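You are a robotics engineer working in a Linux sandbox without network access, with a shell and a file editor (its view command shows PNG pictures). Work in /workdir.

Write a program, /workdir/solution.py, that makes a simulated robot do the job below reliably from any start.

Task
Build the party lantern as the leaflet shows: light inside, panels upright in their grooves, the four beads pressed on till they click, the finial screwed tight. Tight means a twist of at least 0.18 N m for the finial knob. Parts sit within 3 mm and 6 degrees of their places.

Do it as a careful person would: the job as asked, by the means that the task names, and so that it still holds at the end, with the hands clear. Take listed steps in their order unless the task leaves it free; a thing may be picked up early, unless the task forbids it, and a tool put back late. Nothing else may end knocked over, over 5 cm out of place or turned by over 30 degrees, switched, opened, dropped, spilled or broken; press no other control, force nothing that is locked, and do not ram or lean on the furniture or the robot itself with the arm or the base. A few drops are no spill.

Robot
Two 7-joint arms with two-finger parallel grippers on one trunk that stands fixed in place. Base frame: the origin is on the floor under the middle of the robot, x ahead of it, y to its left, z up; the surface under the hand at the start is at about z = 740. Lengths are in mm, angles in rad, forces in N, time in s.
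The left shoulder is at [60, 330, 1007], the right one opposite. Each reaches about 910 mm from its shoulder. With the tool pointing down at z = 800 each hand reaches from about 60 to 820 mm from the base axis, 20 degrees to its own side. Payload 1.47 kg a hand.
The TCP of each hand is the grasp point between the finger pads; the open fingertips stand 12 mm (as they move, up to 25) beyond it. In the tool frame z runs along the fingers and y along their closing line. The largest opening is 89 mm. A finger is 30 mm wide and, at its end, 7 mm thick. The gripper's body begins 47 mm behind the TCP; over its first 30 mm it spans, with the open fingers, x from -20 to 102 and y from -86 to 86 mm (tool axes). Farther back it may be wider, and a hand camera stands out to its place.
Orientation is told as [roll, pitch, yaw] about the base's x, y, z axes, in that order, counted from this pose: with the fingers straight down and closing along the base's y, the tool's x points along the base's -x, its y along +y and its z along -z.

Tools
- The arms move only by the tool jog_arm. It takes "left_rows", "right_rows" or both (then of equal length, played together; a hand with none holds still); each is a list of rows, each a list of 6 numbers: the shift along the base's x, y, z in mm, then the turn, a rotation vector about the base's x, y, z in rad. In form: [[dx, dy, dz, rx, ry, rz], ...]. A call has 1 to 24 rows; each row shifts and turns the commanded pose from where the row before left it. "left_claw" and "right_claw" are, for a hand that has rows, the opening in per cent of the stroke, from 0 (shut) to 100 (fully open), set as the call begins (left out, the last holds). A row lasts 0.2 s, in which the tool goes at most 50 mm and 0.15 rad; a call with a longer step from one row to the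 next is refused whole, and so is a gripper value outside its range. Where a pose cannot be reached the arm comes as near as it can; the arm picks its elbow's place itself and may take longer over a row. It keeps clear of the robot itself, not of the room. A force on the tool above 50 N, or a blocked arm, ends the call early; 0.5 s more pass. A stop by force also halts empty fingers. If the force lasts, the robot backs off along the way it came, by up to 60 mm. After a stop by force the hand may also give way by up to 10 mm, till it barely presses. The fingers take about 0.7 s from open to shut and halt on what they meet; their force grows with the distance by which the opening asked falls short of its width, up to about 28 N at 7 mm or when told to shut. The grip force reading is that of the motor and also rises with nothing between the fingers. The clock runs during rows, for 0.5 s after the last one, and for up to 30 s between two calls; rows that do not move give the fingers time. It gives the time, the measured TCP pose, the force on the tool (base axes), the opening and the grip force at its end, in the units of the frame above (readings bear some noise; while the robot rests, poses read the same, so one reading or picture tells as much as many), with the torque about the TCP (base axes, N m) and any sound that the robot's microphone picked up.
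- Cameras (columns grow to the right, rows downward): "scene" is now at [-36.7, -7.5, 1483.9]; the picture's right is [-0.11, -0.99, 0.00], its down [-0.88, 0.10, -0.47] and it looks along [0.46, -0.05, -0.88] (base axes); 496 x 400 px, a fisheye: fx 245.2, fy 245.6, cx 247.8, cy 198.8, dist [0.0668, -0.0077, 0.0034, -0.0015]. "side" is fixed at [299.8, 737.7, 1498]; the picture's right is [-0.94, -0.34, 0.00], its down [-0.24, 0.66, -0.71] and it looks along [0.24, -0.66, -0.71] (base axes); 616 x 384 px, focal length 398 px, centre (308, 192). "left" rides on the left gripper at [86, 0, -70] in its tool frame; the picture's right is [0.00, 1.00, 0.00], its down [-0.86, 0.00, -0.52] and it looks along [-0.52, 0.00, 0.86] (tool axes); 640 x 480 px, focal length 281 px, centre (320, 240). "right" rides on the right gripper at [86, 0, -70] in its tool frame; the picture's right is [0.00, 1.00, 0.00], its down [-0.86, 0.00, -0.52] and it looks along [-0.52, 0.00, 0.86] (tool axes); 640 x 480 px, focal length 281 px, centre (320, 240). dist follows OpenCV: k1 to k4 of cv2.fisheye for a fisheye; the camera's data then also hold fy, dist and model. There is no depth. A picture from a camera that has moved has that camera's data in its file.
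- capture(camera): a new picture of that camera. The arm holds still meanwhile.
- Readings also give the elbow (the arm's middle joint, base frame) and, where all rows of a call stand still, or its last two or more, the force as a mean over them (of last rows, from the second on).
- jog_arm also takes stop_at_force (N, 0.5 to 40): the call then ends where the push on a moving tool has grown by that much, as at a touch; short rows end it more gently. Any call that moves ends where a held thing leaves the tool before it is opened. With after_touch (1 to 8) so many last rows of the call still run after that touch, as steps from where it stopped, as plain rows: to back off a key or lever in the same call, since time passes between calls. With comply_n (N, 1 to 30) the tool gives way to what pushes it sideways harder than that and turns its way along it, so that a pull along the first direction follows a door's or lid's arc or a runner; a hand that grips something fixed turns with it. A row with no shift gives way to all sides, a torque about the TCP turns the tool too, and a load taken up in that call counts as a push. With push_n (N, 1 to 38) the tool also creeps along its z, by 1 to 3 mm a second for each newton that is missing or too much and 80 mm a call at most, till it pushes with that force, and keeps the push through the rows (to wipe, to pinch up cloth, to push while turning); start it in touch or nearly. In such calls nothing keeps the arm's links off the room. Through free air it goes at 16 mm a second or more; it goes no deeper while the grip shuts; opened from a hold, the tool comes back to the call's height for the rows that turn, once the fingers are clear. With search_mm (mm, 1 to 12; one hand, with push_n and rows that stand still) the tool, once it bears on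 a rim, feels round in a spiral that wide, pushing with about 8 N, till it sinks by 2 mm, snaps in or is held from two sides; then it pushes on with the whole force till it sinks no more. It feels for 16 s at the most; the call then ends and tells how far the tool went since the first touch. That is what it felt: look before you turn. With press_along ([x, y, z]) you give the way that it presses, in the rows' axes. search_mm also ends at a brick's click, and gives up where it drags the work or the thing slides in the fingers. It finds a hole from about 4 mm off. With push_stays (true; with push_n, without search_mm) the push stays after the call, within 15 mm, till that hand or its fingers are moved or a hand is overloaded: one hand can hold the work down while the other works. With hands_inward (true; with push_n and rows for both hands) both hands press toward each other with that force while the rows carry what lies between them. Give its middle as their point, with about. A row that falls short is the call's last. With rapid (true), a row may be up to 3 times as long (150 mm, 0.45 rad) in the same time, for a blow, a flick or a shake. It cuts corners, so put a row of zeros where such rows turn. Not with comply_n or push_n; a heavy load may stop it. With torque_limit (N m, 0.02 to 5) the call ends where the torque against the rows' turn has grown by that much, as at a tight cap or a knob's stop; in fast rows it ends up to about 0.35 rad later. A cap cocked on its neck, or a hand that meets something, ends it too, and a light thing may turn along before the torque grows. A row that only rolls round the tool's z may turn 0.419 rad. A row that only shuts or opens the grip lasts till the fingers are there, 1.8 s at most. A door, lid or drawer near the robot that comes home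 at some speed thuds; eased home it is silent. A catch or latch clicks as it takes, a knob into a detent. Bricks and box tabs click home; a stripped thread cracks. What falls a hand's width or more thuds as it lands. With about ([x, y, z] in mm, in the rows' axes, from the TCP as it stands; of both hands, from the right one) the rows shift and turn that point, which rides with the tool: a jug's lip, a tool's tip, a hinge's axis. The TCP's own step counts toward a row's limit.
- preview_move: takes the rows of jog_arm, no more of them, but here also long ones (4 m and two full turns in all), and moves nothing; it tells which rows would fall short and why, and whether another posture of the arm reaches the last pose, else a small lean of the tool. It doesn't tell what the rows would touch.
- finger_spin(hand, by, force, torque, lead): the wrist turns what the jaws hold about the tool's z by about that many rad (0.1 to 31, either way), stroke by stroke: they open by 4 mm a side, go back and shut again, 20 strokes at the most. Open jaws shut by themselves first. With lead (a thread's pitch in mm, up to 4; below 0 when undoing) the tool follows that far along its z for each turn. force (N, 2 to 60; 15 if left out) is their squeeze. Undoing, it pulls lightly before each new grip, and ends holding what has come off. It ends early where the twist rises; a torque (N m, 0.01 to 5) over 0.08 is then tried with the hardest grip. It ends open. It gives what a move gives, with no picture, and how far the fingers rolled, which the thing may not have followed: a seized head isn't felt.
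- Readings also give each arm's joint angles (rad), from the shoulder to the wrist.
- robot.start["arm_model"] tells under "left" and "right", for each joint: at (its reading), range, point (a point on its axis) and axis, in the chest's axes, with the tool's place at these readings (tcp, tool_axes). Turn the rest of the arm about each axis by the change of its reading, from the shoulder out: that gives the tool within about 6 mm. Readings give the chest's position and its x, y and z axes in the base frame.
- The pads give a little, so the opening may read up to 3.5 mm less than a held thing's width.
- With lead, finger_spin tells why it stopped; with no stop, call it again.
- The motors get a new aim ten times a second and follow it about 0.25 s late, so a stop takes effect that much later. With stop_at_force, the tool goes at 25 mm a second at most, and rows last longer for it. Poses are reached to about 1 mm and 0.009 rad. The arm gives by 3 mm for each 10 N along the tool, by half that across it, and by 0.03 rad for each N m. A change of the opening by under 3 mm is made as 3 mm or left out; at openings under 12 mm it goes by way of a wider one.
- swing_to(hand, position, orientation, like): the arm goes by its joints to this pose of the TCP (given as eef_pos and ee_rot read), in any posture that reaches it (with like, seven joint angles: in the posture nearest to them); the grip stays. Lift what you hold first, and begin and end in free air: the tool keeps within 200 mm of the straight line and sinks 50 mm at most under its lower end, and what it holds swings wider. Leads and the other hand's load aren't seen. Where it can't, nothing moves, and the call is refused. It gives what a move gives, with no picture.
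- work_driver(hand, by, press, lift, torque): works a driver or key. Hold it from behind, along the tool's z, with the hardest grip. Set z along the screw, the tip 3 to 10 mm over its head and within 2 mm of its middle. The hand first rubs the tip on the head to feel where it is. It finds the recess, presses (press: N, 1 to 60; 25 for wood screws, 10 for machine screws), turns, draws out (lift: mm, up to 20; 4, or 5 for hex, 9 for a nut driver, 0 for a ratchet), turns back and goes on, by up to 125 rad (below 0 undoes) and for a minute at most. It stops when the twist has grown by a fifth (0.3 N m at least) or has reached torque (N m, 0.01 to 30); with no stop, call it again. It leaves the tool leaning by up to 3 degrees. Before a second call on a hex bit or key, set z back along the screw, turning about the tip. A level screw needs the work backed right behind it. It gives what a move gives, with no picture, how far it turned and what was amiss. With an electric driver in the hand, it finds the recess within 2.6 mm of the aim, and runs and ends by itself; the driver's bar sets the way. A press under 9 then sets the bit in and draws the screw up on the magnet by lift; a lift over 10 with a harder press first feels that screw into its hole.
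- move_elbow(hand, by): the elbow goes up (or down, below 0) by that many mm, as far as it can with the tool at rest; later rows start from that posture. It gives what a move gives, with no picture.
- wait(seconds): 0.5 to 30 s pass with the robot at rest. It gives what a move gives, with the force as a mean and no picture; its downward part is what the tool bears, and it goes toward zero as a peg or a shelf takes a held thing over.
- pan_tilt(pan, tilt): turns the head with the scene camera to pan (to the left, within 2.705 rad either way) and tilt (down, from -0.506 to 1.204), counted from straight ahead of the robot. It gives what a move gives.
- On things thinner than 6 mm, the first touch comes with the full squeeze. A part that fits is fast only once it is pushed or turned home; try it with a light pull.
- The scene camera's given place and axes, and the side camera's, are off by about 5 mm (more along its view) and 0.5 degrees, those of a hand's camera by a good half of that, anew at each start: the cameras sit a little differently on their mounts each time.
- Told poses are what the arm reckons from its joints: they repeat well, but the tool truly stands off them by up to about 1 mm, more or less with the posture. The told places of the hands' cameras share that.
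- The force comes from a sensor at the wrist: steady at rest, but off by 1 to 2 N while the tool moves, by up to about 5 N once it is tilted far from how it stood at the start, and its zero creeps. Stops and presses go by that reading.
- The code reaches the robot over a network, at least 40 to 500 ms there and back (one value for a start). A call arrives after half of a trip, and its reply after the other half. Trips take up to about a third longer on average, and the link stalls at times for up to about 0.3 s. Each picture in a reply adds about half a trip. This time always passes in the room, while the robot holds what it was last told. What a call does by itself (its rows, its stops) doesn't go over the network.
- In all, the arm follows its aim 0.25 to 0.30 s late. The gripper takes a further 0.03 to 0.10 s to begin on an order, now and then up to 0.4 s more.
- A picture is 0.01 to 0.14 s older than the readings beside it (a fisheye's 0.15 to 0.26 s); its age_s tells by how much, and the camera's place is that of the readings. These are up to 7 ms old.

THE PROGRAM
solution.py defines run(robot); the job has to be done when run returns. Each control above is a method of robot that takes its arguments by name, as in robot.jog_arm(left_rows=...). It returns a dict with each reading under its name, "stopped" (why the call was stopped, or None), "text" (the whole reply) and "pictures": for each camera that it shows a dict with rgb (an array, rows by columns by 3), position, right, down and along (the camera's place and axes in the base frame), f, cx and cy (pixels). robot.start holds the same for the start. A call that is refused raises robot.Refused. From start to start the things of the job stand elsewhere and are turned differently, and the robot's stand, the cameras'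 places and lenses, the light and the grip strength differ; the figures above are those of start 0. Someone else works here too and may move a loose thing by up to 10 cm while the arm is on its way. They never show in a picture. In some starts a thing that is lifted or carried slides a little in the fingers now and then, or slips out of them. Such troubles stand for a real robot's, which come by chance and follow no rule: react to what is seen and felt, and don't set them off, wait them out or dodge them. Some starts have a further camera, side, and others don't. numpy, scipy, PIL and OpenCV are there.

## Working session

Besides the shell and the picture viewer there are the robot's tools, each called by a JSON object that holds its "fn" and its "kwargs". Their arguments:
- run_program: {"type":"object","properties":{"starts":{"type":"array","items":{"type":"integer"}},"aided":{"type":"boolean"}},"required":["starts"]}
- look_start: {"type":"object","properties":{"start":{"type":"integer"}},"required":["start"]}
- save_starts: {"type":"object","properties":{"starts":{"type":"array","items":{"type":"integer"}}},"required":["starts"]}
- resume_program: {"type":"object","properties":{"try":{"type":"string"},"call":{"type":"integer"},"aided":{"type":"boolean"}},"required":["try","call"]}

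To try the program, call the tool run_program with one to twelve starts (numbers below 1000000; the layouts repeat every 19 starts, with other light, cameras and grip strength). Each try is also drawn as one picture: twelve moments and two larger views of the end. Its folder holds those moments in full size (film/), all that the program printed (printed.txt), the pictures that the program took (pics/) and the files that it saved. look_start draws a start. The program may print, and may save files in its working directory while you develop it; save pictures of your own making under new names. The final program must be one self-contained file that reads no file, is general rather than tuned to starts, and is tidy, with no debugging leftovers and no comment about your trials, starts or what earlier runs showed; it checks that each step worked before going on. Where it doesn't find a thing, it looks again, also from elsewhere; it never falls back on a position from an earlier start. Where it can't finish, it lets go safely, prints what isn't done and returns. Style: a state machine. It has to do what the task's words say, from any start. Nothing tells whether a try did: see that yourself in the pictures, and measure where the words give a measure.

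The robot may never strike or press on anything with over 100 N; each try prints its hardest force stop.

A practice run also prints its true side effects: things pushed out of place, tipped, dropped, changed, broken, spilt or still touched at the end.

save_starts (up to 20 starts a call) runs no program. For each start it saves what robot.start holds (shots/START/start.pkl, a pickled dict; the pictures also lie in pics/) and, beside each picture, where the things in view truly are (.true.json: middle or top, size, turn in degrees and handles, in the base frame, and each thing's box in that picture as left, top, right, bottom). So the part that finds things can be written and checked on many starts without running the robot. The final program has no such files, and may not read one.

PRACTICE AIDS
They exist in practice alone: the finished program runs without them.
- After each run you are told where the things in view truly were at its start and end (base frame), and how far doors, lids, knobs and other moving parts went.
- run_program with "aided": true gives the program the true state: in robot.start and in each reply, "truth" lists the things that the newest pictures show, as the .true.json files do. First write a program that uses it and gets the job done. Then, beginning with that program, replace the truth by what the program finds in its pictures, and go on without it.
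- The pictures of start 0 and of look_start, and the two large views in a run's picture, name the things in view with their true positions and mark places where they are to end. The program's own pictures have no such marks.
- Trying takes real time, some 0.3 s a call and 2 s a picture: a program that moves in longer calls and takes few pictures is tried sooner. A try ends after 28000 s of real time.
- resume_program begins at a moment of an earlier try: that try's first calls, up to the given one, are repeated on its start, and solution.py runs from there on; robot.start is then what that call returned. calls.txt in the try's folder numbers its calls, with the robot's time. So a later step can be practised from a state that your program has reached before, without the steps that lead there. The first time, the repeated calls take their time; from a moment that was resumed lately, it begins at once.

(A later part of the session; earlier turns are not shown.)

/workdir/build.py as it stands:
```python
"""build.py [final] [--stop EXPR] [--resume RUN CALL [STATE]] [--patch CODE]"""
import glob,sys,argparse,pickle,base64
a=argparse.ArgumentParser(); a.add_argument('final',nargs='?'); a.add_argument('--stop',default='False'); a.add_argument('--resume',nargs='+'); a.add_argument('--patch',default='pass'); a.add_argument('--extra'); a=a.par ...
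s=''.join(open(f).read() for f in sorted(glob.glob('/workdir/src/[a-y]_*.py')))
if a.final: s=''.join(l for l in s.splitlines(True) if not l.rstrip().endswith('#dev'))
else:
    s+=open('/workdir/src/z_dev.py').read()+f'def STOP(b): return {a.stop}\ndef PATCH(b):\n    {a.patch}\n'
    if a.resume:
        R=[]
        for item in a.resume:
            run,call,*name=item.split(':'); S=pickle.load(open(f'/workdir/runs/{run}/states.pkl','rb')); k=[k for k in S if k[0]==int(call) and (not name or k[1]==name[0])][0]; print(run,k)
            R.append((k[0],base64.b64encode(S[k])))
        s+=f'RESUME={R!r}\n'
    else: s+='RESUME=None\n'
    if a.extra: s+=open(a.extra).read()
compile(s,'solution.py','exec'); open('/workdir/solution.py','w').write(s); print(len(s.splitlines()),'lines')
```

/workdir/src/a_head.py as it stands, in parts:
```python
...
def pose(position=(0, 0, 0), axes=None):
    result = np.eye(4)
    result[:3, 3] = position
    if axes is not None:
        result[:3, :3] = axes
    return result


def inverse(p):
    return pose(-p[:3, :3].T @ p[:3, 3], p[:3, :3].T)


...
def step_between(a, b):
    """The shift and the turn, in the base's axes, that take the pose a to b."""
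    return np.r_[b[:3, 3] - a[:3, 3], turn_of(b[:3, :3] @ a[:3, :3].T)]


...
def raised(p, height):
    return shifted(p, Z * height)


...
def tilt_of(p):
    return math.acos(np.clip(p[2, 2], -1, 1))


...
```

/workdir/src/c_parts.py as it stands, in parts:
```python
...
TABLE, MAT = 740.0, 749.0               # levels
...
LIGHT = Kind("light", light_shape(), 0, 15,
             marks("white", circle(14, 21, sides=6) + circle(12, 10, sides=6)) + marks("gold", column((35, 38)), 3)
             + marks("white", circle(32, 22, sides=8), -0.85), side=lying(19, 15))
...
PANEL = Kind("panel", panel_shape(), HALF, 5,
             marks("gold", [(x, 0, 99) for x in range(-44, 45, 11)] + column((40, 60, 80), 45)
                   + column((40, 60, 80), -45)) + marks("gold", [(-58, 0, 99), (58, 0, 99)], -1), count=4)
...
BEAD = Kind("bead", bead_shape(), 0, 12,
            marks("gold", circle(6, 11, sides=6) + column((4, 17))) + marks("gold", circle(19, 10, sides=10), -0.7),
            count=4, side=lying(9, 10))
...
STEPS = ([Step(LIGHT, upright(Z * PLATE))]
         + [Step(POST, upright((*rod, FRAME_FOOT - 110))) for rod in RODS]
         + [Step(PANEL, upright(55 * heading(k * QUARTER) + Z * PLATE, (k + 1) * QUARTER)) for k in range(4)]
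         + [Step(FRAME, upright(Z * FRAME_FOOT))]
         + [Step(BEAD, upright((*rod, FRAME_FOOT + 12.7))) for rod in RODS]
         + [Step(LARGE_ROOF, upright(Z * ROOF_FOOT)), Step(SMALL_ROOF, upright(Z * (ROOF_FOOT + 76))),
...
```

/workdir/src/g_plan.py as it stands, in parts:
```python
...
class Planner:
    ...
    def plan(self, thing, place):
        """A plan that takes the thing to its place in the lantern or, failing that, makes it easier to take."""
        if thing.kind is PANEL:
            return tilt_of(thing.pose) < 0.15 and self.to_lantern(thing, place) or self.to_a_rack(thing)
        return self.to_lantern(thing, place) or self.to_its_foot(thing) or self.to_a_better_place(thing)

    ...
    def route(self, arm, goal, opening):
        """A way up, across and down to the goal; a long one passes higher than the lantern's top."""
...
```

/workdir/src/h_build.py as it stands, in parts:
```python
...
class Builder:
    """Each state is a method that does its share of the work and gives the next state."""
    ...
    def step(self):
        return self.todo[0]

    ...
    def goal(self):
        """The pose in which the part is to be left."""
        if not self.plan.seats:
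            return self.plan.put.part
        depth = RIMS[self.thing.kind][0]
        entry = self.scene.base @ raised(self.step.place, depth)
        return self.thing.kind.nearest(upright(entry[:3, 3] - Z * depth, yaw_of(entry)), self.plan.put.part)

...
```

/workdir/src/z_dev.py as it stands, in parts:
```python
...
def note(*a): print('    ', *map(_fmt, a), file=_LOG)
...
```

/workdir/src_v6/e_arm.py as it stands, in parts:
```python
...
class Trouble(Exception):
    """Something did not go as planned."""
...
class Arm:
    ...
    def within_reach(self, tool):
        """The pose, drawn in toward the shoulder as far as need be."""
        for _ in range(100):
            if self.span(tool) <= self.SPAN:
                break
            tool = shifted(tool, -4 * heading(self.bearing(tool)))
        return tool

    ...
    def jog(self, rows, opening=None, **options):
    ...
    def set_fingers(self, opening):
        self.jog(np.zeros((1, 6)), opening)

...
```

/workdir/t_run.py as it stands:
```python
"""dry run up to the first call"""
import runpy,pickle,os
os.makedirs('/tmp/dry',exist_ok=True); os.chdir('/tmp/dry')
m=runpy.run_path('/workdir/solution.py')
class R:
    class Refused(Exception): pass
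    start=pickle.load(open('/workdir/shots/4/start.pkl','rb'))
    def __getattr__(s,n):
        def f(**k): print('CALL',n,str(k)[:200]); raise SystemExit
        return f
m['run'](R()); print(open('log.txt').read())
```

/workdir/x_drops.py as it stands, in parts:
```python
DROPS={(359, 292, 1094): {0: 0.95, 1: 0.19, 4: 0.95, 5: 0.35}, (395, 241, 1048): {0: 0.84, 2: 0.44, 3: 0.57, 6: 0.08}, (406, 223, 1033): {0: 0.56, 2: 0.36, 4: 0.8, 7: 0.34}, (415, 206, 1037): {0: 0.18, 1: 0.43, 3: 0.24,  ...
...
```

```bash
cd /workdir && ls shots | tr '\n' ' ' && cat > mkdrops.py <<'EOF'
import pickle,numpy as np,sys
rng=np.random.default_rng(int(sys.argv[1])); D={}; npanel=int(sys.argv[2])
for i,s in enumerate(map(int,sys.argv[3:])):
    k=tuple(int(round(v)) for v in pickle.load(open(f'shots/{s}/start.pkl','rb'))['left_eef_pos'])
    if i<npanel: steps=[5,6,7,8]
    else: steps=[x for x,p in ((9,.8),(10,.7),(11,.7),(12,.7),(13,.7),(14,.6),(15,.8),(16,.7)) if rng.random()<p]
    D[k]={int(x):round(float(rng.uniform(.05,1)),2) for x in steps}; print(s,D[k])
open('x_drops.py','w').write('DROPS=%r\n'%D+'''
_carry,_search,_give_up=Builder.carry,Builder.search,Builder.give_up
def carry(self):
    if not hasattr(self,'drops'):
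        p=np.array(self.robot.start['left_eef_pos']); self.drops=dict(DROPS[min(DROPS,key=lambda k:np.linalg.norm(p-k))])
    f=self.drops.pop(len(STEPS)-len(self.todo),None) if self.plan.seats else None
    if f is None: return _carry(self)
    arm=self.plan.arm; hover=raised(self.goal(),self.plan.put.lift)@inverse(self.held)
    way=self.planner.route(arm,arm.within_reach(raised(hover,16)),arm.opening); n=int(f*(len(way)-1))
    rows=[]
    for a,b in zip([arm.aim,*way],way):
        st=step_between(a,b); c=math.ceil(max(np.linalg.norm(st[:3])/49,np.linalg.norm(st[3:])/0.148,0.9)); rows+=[st/c]*c
    n=min(int(f*len(rows)),len(rows)-1)
    for i in range(0,n,24): arm.jog(rows[i:min(n,i+24)])
    note('FORCED DROP',self.thing.kind.name,f,arm.tool@self.held)
    arm.jog(rows[n:n+3],self.width+10); arm.set_fingers(0)
    raise Trouble('forced drop')
def skip(self):
    note('LOST',self.step.kind.name); print('LOST',self.step.kind.name)
    if self.step.kind not in (LIGHT,BEAD,PANEL) or self.held is not None: raise SystemExit
    kind=self.todo.pop(0).kind; self.tries,self.thing,self.lost_at=0,None,None
    for t in [t for t in self.scene.loose if t.kind is kind and (tilt_of(t.pose)>.2 or t.pose[2,3]>MAT+5)][:1]:
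        self.scene.loose.remove(t); self.scene.fixtures.append((kind.shape,t.pose))
    kind.count-=1
    return 'choose'
def search(self):
    try: return _search(self)
    except Trouble as t:
        note('TROUBLE',t); return skip(self)
def give_up(self): return skip(self) if self.todo else _give_up(self)
Builder.carry,Builder.search,Builder.give_up=carry,search,give_up
''')
EOF
python3 mkdrops.py 5 6 1 2 3 4 5 6 7 10 11 12 13 15 && python3 build.py --extra x_drops.py --stop "hasattr(b,'drops') and not b.drops and b.todo and b.step.kind is FRAME" && python3 t_run.py | tail -3
```

```text
0 1 10 11 12 13 14 15 16 17 18 2 3 4 5 6 7 8 9 1 {5: 0.81, 6: 0.82, 7: 0.54, 8: 0.32}
2 {5: 0.1, 6: 0.41, 7: 0.44, 8: 0.09}
3 {5: 0.1, 6: 1.0, 7: 0.67, 8: 0.27}
4 {5: 0.46, 6: 0.98, 7: 0.9, 8: 0.85}
5 {5: 0.42, 6: 0.52, 7: 0.69, 8: 0.11}
6 {5: 0.58, 6: 0.31, 7: 0.89, 8: 0.11}
7 {9: 0.53, 11: 0.46, 14: 0.24, 15: 0.36, 16: 0.82}
10 {9: 0.53, 10: 0.53, 11: 0.27, 12: 0.06, 14: 0.94, 15: 0.13}
11 {10: 0.69, 12: 0.7, 14: 0.49, 15: 0.26}
12 {9: 0.81, 10: 0.41, 11: 0.73, 12: 0.63, 13: 0.94, 15: 0.99, 16: 0.74}
13 {10: 0.35, 13: 0.43, 14: 0.05, 15: 0.45}
15 {9: 0.43, 12: 0.12, 14: 0.87, 16: 0.84}
2460 lines
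     find lantern (487.8,3.2,747.9 y28.0 t0.3) 0.90 (487.8,3.3,747.9 y28.0 t0.3) 0.89 (487.8,3.3,747.9 y28.0 t0.3) 0.90 (487.8,3.2,747.9 y28.0 t0.3) 0.90
== measure call 0 clock 0 real 1 cpu 2 light 17 tries 0
```

{"fn": "run_program", "kwargs": {"starts": [1,2,3,4,5,6,7,10,11,12,13,15]}}

```text
start 1: the program ran to its end; ended at 1080 s after 544 calls; force stops 0; side effects: ln bead0 on the floor; ln bead1 on the floor; ln finial on the floor; ln base is still touched; ln light is still touched; ln bead3 is still touched; picture: runs/022_start1/film.png
truly, at the start (base frame, mm): lantern base middle [435.0, 17.0, 822.0], turned -89.0 degrees; battery light middle [317.0, -345.0, 772.0], turned -120.0 degrees; lantern post middle [301.0, 169.0, 804.0], turned -89.0 degrees; lantern post middle [361.0, 171.0, 804.0], turned -89.0 degrees; lantern post middle [421.0, 172.0, 804.0], turned -89.0 degrees; lantern post middle [481.0, 174.0, 804.0], turned -89.0 degrees; blossom panel middle [296.0, 299.0, 799.0], turned -89.0 degrees; blossom panel middle [356.0, 300.0, 799.0], turned -89.0 degrees; blossom panel middle [416.0, 302.0, 799.0], turned -89.0 degrees; blossom panel middle [476.0, 304.0, 799.0], turned -89.0 degrees; top frame middle [478.0, -167.0, 755.0], turned -89.0 degrees; large roof middle [289.0, -192.0, 804.0], turned -95.0 degrees; small roof middle [458.0, -361.0, 762.0], turned 176.0 degrees; corner bead middle [230.0, 244.0, 759.0], turned 90.0 degrees; corner bead middle [311.0, 135.0, 759.0], turned 160.0 degrees; corner bead middle [222.0, 60.0, 749.0], turned -90.0 degrees
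truly, at the end (base frame, mm): lantern base middle [205.0, -199.0, 818.0], turned -91.0 degrees; battery light middle [46.0, -174.0, 763.0], turned -110.0 degrees; lantern post middle [259.0, -254.0, 816.0], turned -91.0 degrees; lantern post middle [151.0, -144.0, 808.0], turned -91.0 degrees; lantern post middle [149.0, -253.0, 808.0], turned -91.0 degrees; lantern post middle [261.0, -144.0, 816.0], turned -91.0 degrees; blossom panel middle [330.0, 309.0, 746.0], turned 70.0 degrees; blossom panel middle [507.0, 6.0, 767.0], turned -4.0 degrees; blossom panel middle [259.0, -199.0, 820.0], turned 89.0 degrees; blossom panel middle [472.0, 304.0, 742.0], turned 2.0 degrees; top frame middle [326.0, -400.0, 776.0], turned -103.0 degrees; large roof middle [212.0, -347.0, 804.0], turned -100.0 degrees; small roof middle [339.0, -556.0, 758.0], turned 153.0 degrees; corner bead middle [132.0, 380.0, 9.0], turned 48.0 degrees; corner bead middle [149.0, -248.0, 9.0], turned -37.0 degrees; corner bead middle [221.0, 60.0, 749.0], turned -88.0 degrees
carry: forced drop
carry: forced drop
check: the panel is not in its place
carry: the left arm was stopped: stopped in row 18 (left hand): the arm was blocked; the commanded pose is now the measured one
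relocate: the right arm fell short of its pose
carry: the left arm was stopped: stopped in row 8 (left hand): the held thing left the tool; the commanded pose is now the measured one
make_room: there is no way to take the panel
LOST panel
make_room: there is no way to take the panel
make_room: there is no way to take the panel
make_room: there is no way to take the panel
make_room: there is no way to take the panel
LOST panel
make_room: there is no way to take the panel
make_room: there is no way to take the panel
make_room: there is no way to take the panel
make_room: there is no way to take the panel
make_room: there is no way to take the panel
LOST panel
relocate: the left arm has no free way
relocate: the left arm has no free way
relocate: the left arm has no free way
relocate: the left arm has no free way
relocate: the left arm has no free way
relocate: the left arm has no free way
LOST top frame
stopped for development

start 2: the program ran to its end; ended at 746 s after 380 calls; force stops 0; side effects: none; picture: runs/022_start2/film.png
truly, at the start (base frame, mm): lantern base middle [450.0, 51.0, 822.0], turned 179.0 degrees; battery light middle [359.0, -343.0, 769.0], turned -137.0 degrees; lantern post middle [360.0, 205.0, 804.0], turned -90.0 degrees; lantern post middle [420.0, 205.0, 804.0], turned -90.0 degrees; lantern post middle [480.0, 205.0, 804.0], turned -90.0 degrees; lantern post middle [540.0, 205.0, 804.0], turned -90.0 degrees; blossom panel middle [359.0, 335.0, 799.0], turned -90.0 degrees; blossom panel middle [419.0, 335.0, 799.0], turned -90.0 degrees; blossom panel middle [479.0, 335.0, 799.0], turned -90.0 degrees; blossom panel middle [539.0, 335.0, 799.0], turned -90.0 degrees; top frame middle [528.0, -135.0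, 755.0], turned -90.0 degrees; large roof middle [363.0, -145.0, 804.0], turned -90.0 degrees; small roof middle [625.0, -326.0, 760.0], turned 50.0 degrees; corner bead middle [344.0, 257.0, 759.0], turned -161.0 degrees; corner bead middle [279.0, 113.0, 750.0], turned 32.0 degrees; corner bead middle [277.0, 189.0, 750.0], turned 100.0 degrees
truly, at the end (base frame, mm): lantern base middle [450.0, 52.0, 822.0], turned 180.0 degrees; battery light middle [450.0, 53.0, 792.0], turned -134.0 degrees; lantern post middle [395.0, -3.0, 816.0], turned -90.0 degrees; lantern post middle [395.0, 107.0, 816.0], turned -90.0 degrees; lantern post middle [505.0, 107.0, 816.0], turned -90.0 degrees; lantern post middle [505.0, -3.0, 816.0], turned -93.0 degrees; blossom panel middle [300.0, 326.0, 755.0], turned -90.0 degrees; blossom panel middle [395.0, 51.0, 819.0], turned -90.0 degrees; blossom panel middle [505.0, 52.0, 819.0], turned -90.0 degrees; blossom panel middle [451.0, 106.0, 819.0], turned 180.0 degrees; top frame middle [528.0, -135.0, 755.0], turned -90.0 degrees; large roof middle [363.0, -145.0, 804.0], turned -90.0 degrees; small roof middle [625.0, -326.0, 760.0], turned 49.0 degrees; corner bead middle [338.0, 258.0, 759.0], turned -159.0 degrees; corner bead middle [279.0, 113.0, 750.0], turned 32.0 degrees; corner bead middle [277.0, 189.0, 750.0], turned 100.0 degrees
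carry: forced drop
carry: forced drop
carry: forced drop
carry: forced drop
make_room: there is no way to take the panel
make_room: there is no way to take the panel
make_room: there is no way to take the panel
make_room: there is no way to take the panel
LOST panel
stopped for development

start 3: the program ran to its end; ended at 933 s after 469 calls; force stops 0; side effects: none; picture: runs/022_start3/film.png
truly, at the start (base frame, mm): lantern base middle [435.0, 16.0, 822.0], turned -90.0 degrees; battery light middle [286.0, -380.0, 768.0], turned -84.0 degrees; lantern post middle [306.0, 171.0, 804.0], turned -90.0 degrees; lantern post middle [366.0, 171.0, 804.0], turned -90.0 degrees; lantern post middle [426.0, 171.0, 804.0], turned -90.0 degrees; lantern post middle [486.0, 171.0, 804.0], turned -90.0 degrees; blossom panel middle [304.0, 301.0, 799.0], turned -90.0 degrees; blossom panel middle [364.0, 301.0, 799.0], turned -90.0 degrees; blossom panel middle [424.0, 301.0, 799.0], turned -90.0 degrees; blossom panel middle [484.0, 301.0, 799.0], turned -90.0 degrees; top frame middle [463.0, -191.0, 755.0], turned 80.0 degrees; large roof middle [280.0, -172.0, 804.0], turned 19.0 degrees; small roof middle [451.0, -346.0, 762.0], turned 6.0 degrees; corner bead middle [422.0, 216.0, 759.0], turned 59.0 degrees; corner bead middle [236.0, 81.0, 759.0], turned 95.0 degrees; corner bead middle [320.0, 84.0, 759.0], turned -87.0 degrees
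truly, at the end (base frame, mm): lantern base middle [435.0, 16.0, 822.0], turned -89.0 degrees; battery light middle [434.0, 16.0, 792.0], turned 96.0 degrees; lantern post middle [491.0, -39.0, 816.0], turned -88.0 degrees; lantern post middle [379.0, 70.0, 816.0], turned -89.0 degrees; lantern post middle [380.0, -40.0, 816.0], turned -90.0 degrees; lantern post middle [489.0, 71.0, 816.0], turned -92.0 degrees; blossom panel middle [239.0, 298.0, 751.0], turned -93.0 degrees; blossom panel middle [434.0, 71.0, 819.0], turned 1.0 degrees; blossom panel middle [489.0, 16.0, 819.0], turned 91.0 degrees; blossom panel middle [542.0, 300.0, 755.0], turned -90.0 degrees; top frame middle [435.0, 16.0, 877.0], turned 180.0 degrees; large roof middle [435.0, 16.0, 930.0], turned -1.0 degrees; small roof middle [435.0, 16.0, 964.0], turned 89.0 degrees; corner bead middle [489.0, 71.0, 894.0], turned 67.0 degrees; corner bead middle [490.0, -39.0, 894.0], turned 59.0 degrees; corner bead middle [380.0, -40.0, 894.0], turned -172.0 degrees
carry: forced drop
carry: forced drop
grasp: the panel has left the fingers
make_room: there is no way to take the panel
make_room: there is no way to take the panel
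make_room: there is no way to take the panel
inspect: the left arm fell short of its pose
make_room: there is no way to take the panel
LOST panel
make_room: there is no way to take the panel
make_room: there is no way to take the panel
make_room: there is no way to take the panel
make_room: there is no way to take the panel
make_room: there is no way to take the panel
LOST panel
The lantern is built.

start 4: the program ran to its end; ended at 786 s after 433 calls; force stops 0; side effects: none; picture: runs/022_start4/film.png
truly, at the start (base frame, mm): lantern base middle [487.0, 3.0, 822.0], turned 28.0 degrees; battery light middle [459.0, -374.0, 772.0], turned 82.0 degrees; lantern post middle [375.0, 156.0, 804.0], turned -90.0 degrees; lantern post middle [435.0, 156.0, 804.0], turned -90.0 degrees; lantern post middle [495.0, 156.0, 804.0], turned -90.0 degrees; lantern post middle [555.0, 156.0, 804.0], turned -90.0 degrees; blossom panel middle [373.0, 286.0, 799.0], turned -90.0 degrees; blossom panel middle [433.0, 286.0, 799.0], turned -90.0 degrees; blossom panel middle [493.0, 286.0, 799.0], turned -90.0 degrees; blossom panel middle [553.0, 286.0, 799.0], turned -90.0 degrees; top frame middle [544.0, -184.0, 755.0], turned -90.0 degrees; large roof middle [353.0, -220.0, 804.0], turned 85.0 degrees; small roof middle [568.0, -347.0, 762.0], turned 75.0 degrees; corner bead middle [314.0, 19.0, 759.0], turned 106.0 degrees; corner bead middle [315.0, 111.0, 759.0], turned -26.0 degrees; corner bead middle [318.0, 243.0, 759.0], turned -139.0 degrees
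truly, at the end (base frame, mm): lantern base middle [474.0, 13.0, 822.0], turned 29.0 degrees; battery light middle [474.0, 14.0, 792.0], turned 89.0 degrees; lantern post middle [453.0, -62.0, 816.0], turned -60.0 degrees; lantern post middle [399.0, 35.0, 816.0], turned -61.0 degrees; lantern post middle [496.0, 88.0, 816.0], turned -62.0 degrees; lantern post middle [550.0, -8.0, 816.0], turned -151.0 degrees; blossom panel middle [425.0, -13.0, 819.0], turned -61.0 degrees; blossom panel middle [447.0, 62.0, 819.0], turned 29.0 degrees; blossom panel middle [523.0, 41.0, 819.0], turned 119.0 degrees; blossom panel middle [500.0, -35.0, 819.0], turned -151.0 degrees; top frame middle [543.0, -183.0, 755.0], turned -90.0 degrees; large roof middle [352.0, -221.0, 804.0], turned 85.0 degrees; small roof middle [568.0, -348.0, 762.0], turned 75.0 degrees; corner bead middle [313.0, 18.0, 759.0], turned 106.0 degrees; corner bead middle [313.0, 110.0, 759.0], turned -26.0 degrees; corner bead middle [317.0, 242.0, 759.0], turned -139.0 degrees
carry: forced drop
carry: forced drop
carry: forced drop
check: the panel is not in its place
carry: forced drop
check: the panel is not in its place
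stopped for development

start 5: the program ran to its end; ended at 834 s after 491 calls; force stops 0; side effects: none; picture: runs/022_start5/film.png
truly, at the start (base frame, mm): lantern base middle [440.0, -50.0, 822.0], turned -90.0 degrees; battery light middle [224.0, -388.0, 768.0], turned 93.0 degrees; lantern post middle [310.0, 105.0, 804.0], turned -90.0 degrees; lantern post middle [370.0, 105.0, 804.0], turned -90.0 degrees; lantern post middle [430.0, 105.0, 804.0], turned -90.0 degrees; lantern post middle [490.0, 105.0, 804.0], turned -90.0 degrees; blossom panel middle [309.0, 235.0, 799.0], turned -90.0 degrees; blossom panel middle [369.0, 235.0, 799.0], turned -90.0 degrees; blossom panel middle [429.0, 235.0, 799.0], turned -90.0 degrees; blossom panel middle [489.0, 235.0, 799.0], turned -90.0 degrees; top frame middle [478.0, -235.0, 755.0], turned -90.0 degrees; large roof middle [313.0, -245.0, 804.0], turned -90.0 degrees; small roof middle [699.0, -380.0, 753.0], turned 103.0 degrees; corner bead middle [395.0, 145.0, 759.0], turned 70.0 degrees; corner bead middle [227.0, 234.0, 750.0], turned -151.0 degrees; corner bead middle [266.0, 171.0, 759.0], turned -4.0 degrees
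truly, at the end (base frame, mm): lantern base middle [436.0, -52.0, 822.0], turned -91.0 degrees; battery light middle [435.0, -53.0, 792.0], turned -151.0 degrees; lantern post middle [491.0, -108.0, 816.0], turned -91.0 degrees; lantern post middle [381.0, 3.0, 816.0], turned -90.0 degrees; lantern post middle [381.0, -106.0, 816.0], turned -90.0 degrees; lantern post middle [491.0, 3.0, 816.0], turned -91.0 degrees; blossom panel middle [437.0, 4.0, 819.0], turned 0.0 degrees; blossom panel middle [436.0, -107.0, 819.0], turned 0.0 degrees; blossom panel middle [491.0, -53.0, 819.0], turned 89.0 degrees; blossom panel middle [381.0, -51.0, 819.0], turned -90.0 degrees; top frame middle [477.0, -235.0, 755.0], turned -90.0 degrees; large roof middle [312.0, -246.0, 804.0], turned -90.0 degrees; small roof middle [699.0, -380.0, 753.0], turned 103.0 degrees; corner bead middle [388.0, 201.0, 759.0], turned 24.0 degrees; corner bead middle [227.0, 234.0, 750.0], turned -151.0 degrees; corner bead middle [264.0, 170.0, 759.0], turned -3.0 degrees
carry: forced drop
carry: forced drop
carry: forced drop
carry: forced drop
stopped for development

start 6: the program ran to its end; ended at 999 s after 547 calls; force stops 0; side effects: none; picture: runs/022_start6/film.png
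truly, at the start (base frame, mm): lantern base middle [542.0, 35.0, 822.0], turned 178.0 degrees; battery light middle [414.0, -312.0, 772.0], turned -164.0 degrees; lantern post middle [418.0, 207.0, 804.0], turned -90.0 degrees; lantern post middle [478.0, 207.0, 804.0], turned -90.0 degrees; lantern post middle [538.0, 207.0, 804.0], turned -90.0 degrees; lantern post middle [598.0, 207.0, 804.0], turned -90.0 degrees; blossom panel middle [417.0, 337.0, 799.0], turned -90.0 degrees; blossom panel middle [477.0, 337.0, 799.0], turned -90.0 degrees; blossom panel middle [537.0, 337.0, 799.0], turned -90.0 degrees; blossom panel middle [597.0, 337.0, 799.0], turned -90.0 degrees; top frame middle [584.0, -133.0, 755.0], turned -90.0 degrees; large roof middle [379.0, -130.0, 804.0], turned -90.0 degrees; small roof middle [625.0, -303.0, 762.0], turned 40.0 degrees; corner bead middle [333.0, 157.0, 749.0], turned 90.0 degrees; corner bead middle [437.0, 125.0, 759.0], turned -179.0 degrees; corner bead middle [490.0, 247.0, 759.0], turned -1.0 degrees
truly, at the end (base frame, mm): lantern base middle [541.0, 34.0, 822.0], turned 179.0 degrees; battery light middle [542.0, 35.0, 792.0], turned -96.0 degrees; lantern post middle [595.0, -21.0, 816.0], turned -90.0 degrees; lantern post middle [487.0, 90.0, 816.0], turned -92.0 degrees; lantern post middle [485.0, -21.0, 816.0], turned 179.0 degrees; lantern post middle [597.0, 88.0, 816.0], turned -92.0 degrees; blossom panel middle [542.0, 89.0, 819.0], turned -1.0 degrees; blossom panel middle [540.0, -22.0, 819.0], turned 180.0 degrees; blossom panel middle [595.0, 33.0, 819.0], turned -91.0 degrees; blossom panel middle [486.0, 35.0, 819.0], turned 89.0 degrees; top frame middle [583.0, -133.0, 755.0], turned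 -90.0 degrees; large roof middle [378.0, -131.0, 804.0], turned -89.0 degrees; small roof middle [625.0, -302.0, 762.0], turned 40.0 degrees; corner bead middle [333.0, 157.0, 749.0], turned 90.0 degrees; corner bead middle [434.0, 125.0, 759.0], turned -178.0 degrees; corner bead middle [486.0, 247.0, 759.0], turned 0.0 degrees
carry: the left arm was stopped: stopped in row 8 (left hand): the held thing left the tool; the commanded pose is now the measured one
carry: forced drop
carry: forced drop
carry: forced drop
check: the panel is not in its place
carry: forced drop
stopped for development

start 7: the program ran to its end; ended at 894 s after 487 calls; force stops 0; side effects: ln roof is still touched; picture: runs/022_start7/film.png
truly, at the start (base frame, mm): lantern base middle [440.0, -50.0, 822.0], turned -90.0 degrees; battery light middle [244.0, -383.0, 772.0], turned 25.0 degrees; lantern post middle [310.0, 105.0, 804.0], turned -90.0 degrees; lantern post middle [370.0, 105.0, 804.0], turned -90.0 degrees; lantern post middle [430.0, 105.0, 804.0], turned -90.0 degrees; lantern post middle [490.0, 105.0, 804.0], turned -90.0 degrees; blossom panel middle [309.0, 235.0, 799.0], turned -90.0 degrees; blossom panel middle [369.0, 235.0, 799.0], turned -90.0 degrees; blossom panel middle [429.0, 235.0, 799.0], turned -90.0 degrees; blossom panel middle [489.0, 235.0, 799.0], turned -90.0 degrees; top frame middle [499.0, -222.0, 755.0], turned 85.0 degrees; large roof middle [310.0, -265.0, 804.0], turned 171.0 degrees; small roof middle [550.0, -372.0, 762.0], turned -103.0 degrees; corner bead middle [275.0, 161.0, 759.0], turned -14.0 degrees; corner bead middle [229.0, 162.0, 750.0], turned 112.0 degrees; corner bead middle [266.0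, 100.0, 759.0], turned 98.0 degrees
truly, at the end (base frame, mm): lantern base middle [441.0, -49.0, 822.0], turned -89.0 degrees; battery light middle [441.0, -48.0, 792.0], turned 123.0 degrees; lantern post middle [497.0, -103.0, 816.0], turned -88.0 degrees; lantern post middle [385.0, 5.0, 816.0], turned -88.0 degrees; lantern post middle [387.0, -105.0, 816.0], turned -88.0 degrees; lantern post middle [495.0, 7.0, 816.0], turned -89.0 degrees; blossom panel middle [442.0, -103.0, 819.0], turned -179.0 degrees; blossom panel middle [386.0, -49.0, 819.0], turned 90.0 degrees; blossom panel middle [441.0, 6.0, 819.0], turned 1.0 degrees; blossom panel middle [497.0, -48.0, 819.0], turned 90.0 degrees; top frame middle [441.0, -49.0, 877.0], turned 1.0 degrees; large roof middle [182.0, -302.0, 788.0], turned 176.0 degrees; small roof middle [550.0, -372.0, 762.0], turned -103.0 degrees; corner bead middle [495.0, 7.0, 894.0], turned -8.0 degrees; corner bead middle [387.0, -105.0, 894.0], turned 10.0 degrees; corner bead middle [496.0, -103.0, 894.0], turned 129.0 degrees
carry: forced drop
carry: forced drop
carry: forced drop
LOST large roof
stopped for development

start 10: the program ran to its end; ended at 1312 s after 603 calls; force stops 0; side effects: ln bead3 on the floor; picture: runs/022_start10/film.png
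truly, at the start (base frame, mm): lantern base middle [640.0, 0.0, 822.0], turned -90.0 degrees; battery light middle [491.0, -346.0, 772.0], turned -95.0 degrees; lantern post middle [510.0, 155.0, 804.0], turned -90.0 degrees; lantern post middle [570.0, 155.0, 804.0], turned -90.0 degrees; lantern post middle [630.0, 155.0, 804.0], turned -90.0 degrees; lantern post middle [690.0, 155.0, 804.0], turned -90.0 degrees; blossom panel middle [509.0, 285.0, 799.0], turned -90.0 degrees; blossom panel middle [569.0, 285.0, 799.0], turned -90.0 degrees; blossom panel middle [629.0, 285.0, 799.0], turned -90.0 degrees; blossom panel middle [689.0, 285.0, 799.0], turned -90.0 degrees; top frame middle [656.0, -229.0, 755.0], turned -91.0 degrees; large roof middle [484.0, -187.0, 804.0], turned 85.0 degrees; small roof middle [738.0, -387.0, 761.0], turned -121.0 degrees; corner bead middle [461.0, 335.0, 759.0], turned 25.0 degrees; corner bead middle [460.0, 133.0, 759.0], turned 81.0 degrees; corner bead middle [429.0, -42.0, 749.0], turned 87.0 degrees
truly, at the end (base frame, mm): lantern base middle [615.0, 24.0, 822.0], turned -88.0 degrees; battery light middle [615.0, 24.0, 792.0], turned -21.0 degrees; lantern post middle [561.0, -33.0, 816.0], turned -89.0 degrees; lantern post middle [558.0, 77.0, 816.0], turned -88.0 degrees; lantern post middle [672.0, -30.0, 816.0], turned 2.0 degrees; lantern post middle [668.0, 80.0, 816.0], turned -88.0 degrees; blossom panel middle [617.0, -32.0, 819.0], turned 2.0 degrees; blossom panel middle [560.0, 22.0, 819.0], turned 92.0 degrees; blossom panel middle [613.0, 79.0, 819.0], turned 1.0 degrees; blossom panel middle [671.0, 25.0, 819.0], turned 92.0 degrees; top frame middle [615.0, 23.0, 877.0], turned 91.0 degrees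; large roof middle [615.0, 23.0, 930.0], turned -180.0 degrees; small roof middle [615.0, 23.0, 964.0], turned 0.0 degrees; corner bead middle [533.0, 275.0, 759.0], turned -29.0 degrees; corner bead middle [668.0, 80.0, 894.0], turned 88.0 degrees; corner bead middle [558.0, 77.0, 894.0], turned -17.0 degrees
carry: forced drop
carry: forced drop
carry: forced drop
make_room: there is no way to take the bead
make_room: there is no way to take the bead
make_room: there is no way to take the bead
make_room: there is no way to take the bead
make_room: there is no way to take the bead
LOST bead
LOST bead
carry: forced drop
carry: forced drop
The lantern is built.

start 11: the program ran to its end; ended at 1314 s after 645 calls; force stops 0; side effects: none; picture: runs/022_start11/film.png
truly, at the start (base frame, mm): lantern base middle [494.0, 17.0, 822.0], turned -23.0 degrees; battery light middle [371.0, -299.0, 772.0], turned 2.0 degrees; lantern post middle [360.0, 155.0, 804.0], turned -90.0 degrees; lantern post middle [420.0, 155.0, 804.0], turned -90.0 degrees; lantern post middle [480.0, 155.0, 804.0], turned -90.0 degrees; lantern post middle [540.0, 155.0, 804.0], turned -90.0 degrees; blossom panel middle [359.0, 285.0, 799.0], turned -90.0 degrees; blossom panel middle [419.0, 285.0, 799.0], turned -90.0 degrees; blossom panel middle [479.0, 285.0, 799.0], turned -90.0 degrees; blossom panel middle [539.0, 285.0, 799.0], turned -90.0 degrees; top frame middle [525.0, -204.0, 755.0], turned -90.0 degrees; large roof middle [372.0, -187.0, 804.0], turned -90.0 degrees; small roof middle [679.0, -394.0, 753.0], turned 146.0 degrees; corner bead middle [276.0, -16.0, 750.0], turned 176.0 degrees; corner bead middle [311.0, 296.0, 759.0], turned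 -32.0 degrees; corner bead middle [326.0, 113.0, 759.0], turned -69.0 degrees
truly, at the end (base frame, mm): lantern base middle [494.0, 18.0, 822.0], turned -22.0 degrees; battery light middle [495.0, 18.0, 792.0], turned 34.0 degrees; lantern post middle [525.0, -54.0, 816.0], turned -23.0 degrees; lantern post middle [423.0, -12.0, 816.0], turned -22.0 degrees; lantern post middle [465.0, 90.0, 816.0], turned -112.0 degrees; lantern post middle [566.0, 48.0, 816.0], turned -22.0 degrees; blossom panel middle [474.0, -33.0, 819.0], turned 158.0 degrees; blossom panel middle [444.0, 39.0, 819.0], turned -112.0 degrees; blossom panel middle [516.0, 69.0, 819.0], turned 158.0 degrees; blossom panel middle [546.0, -3.0, 819.0], turned -112.0 degrees; top frame middle [495.0, 18.0, 877.0], turned -22.0 degrees; large roof middle [496.0, 18.0, 930.0], turned 68.0 degrees; small roof middle [721.0, -312.0, 757.0], turned 78.0 degrees; corner bead middle [566.0, 48.0, 894.0], turned 176.0 degrees; corner bead middle [464.0, 90.0, 894.0], turned -53.0 degrees; corner bead middle [463.0, 71.0, 894.0], turned -79.0 degrees
carry: forced drop
check: the bead is not in its place
seat: the bead stops 18 mm short of its place
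seat: the bead stops 19 mm short of its place
seat: the bead stops 18 mm short of its place
seat: the bead stops 18 mm short of its place
seat: the bead stops 18 mm short of its place
carry: forced drop
check: the bead is not in its place
LOST bead
carry: forced drop
check: the large roof is not in its place
carry: forced drop
LOST small roof
stopped for development

start 12: the program ran to its end; ended at 623 s after 296 calls; force stops 0; side effects: none; picture: runs/022_start12/film.png
truly, at the start (base frame, mm): lantern base middle [516.0, 133.0, 822.0], turned -77.0 degrees; battery light middle [325.0, -209.0, 768.0], turned -166.0 degrees; lantern post middle [410.0, 255.0, 804.0], turned -90.0 degrees; lantern post middle [470.0, 255.0, 804.0], turned -90.0 degrees; lantern post middle [530.0, 255.0, 804.0], turned -90.0 degrees; lantern post middle [590.0, 255.0, 804.0], turned -90.0 degrees; blossom panel middle [409.0, 385.0, 799.0], turned -90.0 degrees; blossom panel middle [469.0, 385.0, 799.0], turned -90.0 degrees; blossom panel middle [529.0, 385.0, 799.0], turned -90.0 degrees; blossom panel middle [589.0, 385.0, 799.0], turned -90.0 degrees; top frame middle [606.0, -63.0, 755.0], turned -170.0 degrees; large roof middle [413.0, -95.0, 804.0], turned -90.0 degrees; small roof middle [590.0, -293.0, 760.0], turned 17.0 degrees; corner bead middle [451.0, 474.0, 759.0], turned -144.0 degrees; corner bead middle [364.0, 209.0, 759.0], turned 23.0 degrees; corner bead middle [549.0, 294.0, 759.0], turned 17.0 degrees
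truly, at the end (base frame, mm): lantern base middle [514.0, 134.0, 822.0], turned -77.0 degrees; battery light middle [515.0, 134.0, 792.0], turned -170.0 degrees; lantern post middle [473.0, 68.0, 816.0], turned -166.0 degrees; lantern post middle [448.0, 175.0, 816.0], turned -77.0 degrees; lantern post middle [555.0, 200.0, 816.0], turned -169.0 degrees; lantern post middle [580.0, 92.0, 816.0], turned -168.0 degrees; blossom panel middle [527.0, 80.0, 819.0], turned 13.0 degrees; blossom panel middle [460.0, 121.0, 819.0], turned 103.0 degrees; blossom panel middle [502.0, 188.0, 819.0], turned 13.0 degrees; blossom panel middle [568.0, 145.0, 819.0], turned 103.0 degrees; top frame middle [522.0, 97.0, 895.0], turned 132.0 degrees; large roof middle [412.0, -95.0, 804.0], turned -90.0 degrees; small roof middle [590.0, -293.0, 760.0], turned 17.0 degrees; corner bead middle [448.0, 474.0, 759.0], turned -143.0 degrees; corner bead middle [362.0, 208.0, 759.0], turned 24.0 degrees; corner bead middle [546.0, 294.0, 759.0], turned 18.0 degrees
carry: forced drop
check: the top frame is not in its place
LOST top frame
stopped for development

start 13: the program ran to its end; ended at 1231 s after 620 calls; force stops 0; side effects: none; picture: runs/022_start13/film.png
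truly, at the start (base frame, mm): lantern base middle [513.0, 22.0, 822.0], turned 82.0 degrees; battery light middle [414.0, -345.0, 772.0], turned -93.0 degrees; lantern post middle [414.0, 165.0, 804.0], turned -89.0 degrees; lantern post middle [474.0, 167.0, 804.0], turned -89.0 degrees; lantern post middle [534.0, 168.0, 804.0], turned -89.0 degrees; lantern post middle [594.0, 169.0, 804.0], turned -89.0 degrees; blossom panel middle [411.0, 295.0, 799.0], turned -89.0 degrees; blossom panel middle [471.0, 296.0, 799.0], turned -89.0 degrees; blossom panel middle [531.0, 298.0, 799.0], turned -89.0 degrees; blossom panel middle [591.0, 299.0, 799.0], turned -89.0 degrees; top frame middle [589.0, -171.0, 755.0], turned -89.0 degrees; large roof middle [424.0, -184.0, 804.0], turned -89.0 degrees; small roof middle [663.0, -375.0, 761.0], turned 104.0 degrees; corner bead middle [379.0, 141.0, 759.0], turned -145.0 degrees; corner bead middle [330.0, -9.0, 750.0], turned 174.0 degrees; corner bead middle [361.0, 211.0, 759.0], turned -84.0 degrees
truly, at the end (base frame, mm): lantern base middle [551.0, 7.0, 822.0], turned 82.0 degrees; battery light middle [551.0, 7.0, 792.0], turned -38.0 degrees; lantern post middle [489.0, -40.0, 816.0], turned 172.0 degrees; lantern post middle [504.0, 69.0, 816.0], turned -8.0 degrees; lantern post middle [598.0, -56.0, 816.0], turned -98.0 degrees; lantern post middle [613.0, 54.0, 816.0], turned -8.0 degrees; blossom panel middle [543.0, -48.0, 819.0], turned -8.0 degrees; blossom panel middle [497.0, 14.0, 819.0], turned 82.0 degrees; blossom panel middle [558.0, 61.0, 819.0], turned 172.0 degrees; blossom panel middle [605.0, -1.0, 819.0], turned -98.0 degrees; top frame middle [551.0, 7.0, 877.0], turned -8.0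 degrees; large roof middle [551.0, 7.0, 930.0], turned -99.0 degrees; small roof middle [551.0, 7.0, 964.0], turned 81.0 degrees; corner bead middle [597.0, -55.0, 894.0], turned -54.0 degrees; corner bead middle [504.0, 69.0, 894.0], turned 66.0 degrees; corner bead middle [613.0, 53.0, 894.0], turned -34.0 degrees
carry: forced drop
carry: the left arm was stopped: stopped in row 11 (left hand): the held thing left the tool; the commanded pose is now the measured one
carry: forced drop
carry: forced drop
carry: forced drop
The lantern is built.

start 15: the program ran to its end; ended at 772 s after 442 calls; force stops 0; side effects: ln roof is still touched; picture: runs/022_start15/film.png
truly, at the start (base frame, mm): lantern base middle [583.0, 10.0, 822.0], turned 87.0 degrees; battery light middle [571.0, -362.0, 772.0], turned -70.0 degrees; lantern post middle [465.0, 120.0, 804.0], turned -90.0 degrees; lantern post middle [525.0, 119.0, 804.0], turned -90.0 degrees; lantern post middle [585.0, 119.0, 804.0], turned -90.0 degrees; lantern post middle [645.0, 118.0, 804.0], turned -90.0 degrees; blossom panel middle [464.0, 250.0, 799.0], turned -90.0 degrees; blossom panel middle [524.0, 249.0, 799.0], turned -90.0 degrees; blossom panel middle [584.0, 249.0, 799.0], turned -90.0 degrees; blossom panel middle [644.0, 248.0, 799.0], turned -90.0 degrees; top frame middle [652.0, -208.0, 755.0], turned 172.0 degrees; large roof middle [465.0, -230.0, 804.0], turned -90.0 degrees; small roof middle [678.0, -369.0, 762.0], turned 21.0 degrees; corner bead middle [379.0, 150.0, 750.0], turned -34.0 degrees; corner bead middle [486.0, 322.0, 759.0], turned 2.0 degrees; corner bead middle [475.0, -77.0, 759.0], turned -179.0 degrees
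truly, at the end (base frame, mm): lantern base middle [581.0, 11.0, 822.0], turned 86.0 degrees; battery light middle [582.0, 11.0, 792.0], turned -1.0 degrees; lantern post middle [522.0, -40.0, 816.0], turned 174.0 degrees; lantern post middle [530.0, 70.0, 816.0], turned -94.0 degrees; lantern post middle [632.0, -48.0, 816.0], turned -95.0 degrees; lantern post middle [640.0, 62.0, 816.0], turned -93.0 degrees; blossom panel middle [577.0, -45.0, 819.0], turned -4.0 degrees; blossom panel middle [527.0, 15.0, 819.0], turned 86.0 degrees; blossom panel middle [585.0, 66.0, 819.0], turned -4.0 degrees; blossom panel middle [636.0, 6.0, 819.0], turned 86.0 degrees; top frame middle [580.0, 11.0, 877.0], turned 176.0 degrees; large roof middle [584.0, -8.0, 939.0], turned -78.0 degrees; small roof middle [678.0, -369.0, 762.0], turned 21.0 degrees; corner bead middle [632.0, -48.0, 894.0], turned 78.0 degrees; corner bead middle [530.0, 70.0, 894.0], turned -65.0 degrees; corner bead middle [640.0, 62.0, 894.0], turned 70.0 degrees
carry: forced drop
carry: forced drop
carry: forced drop
check: the large roof is not in its place
LOST large roof
stopped for development
```

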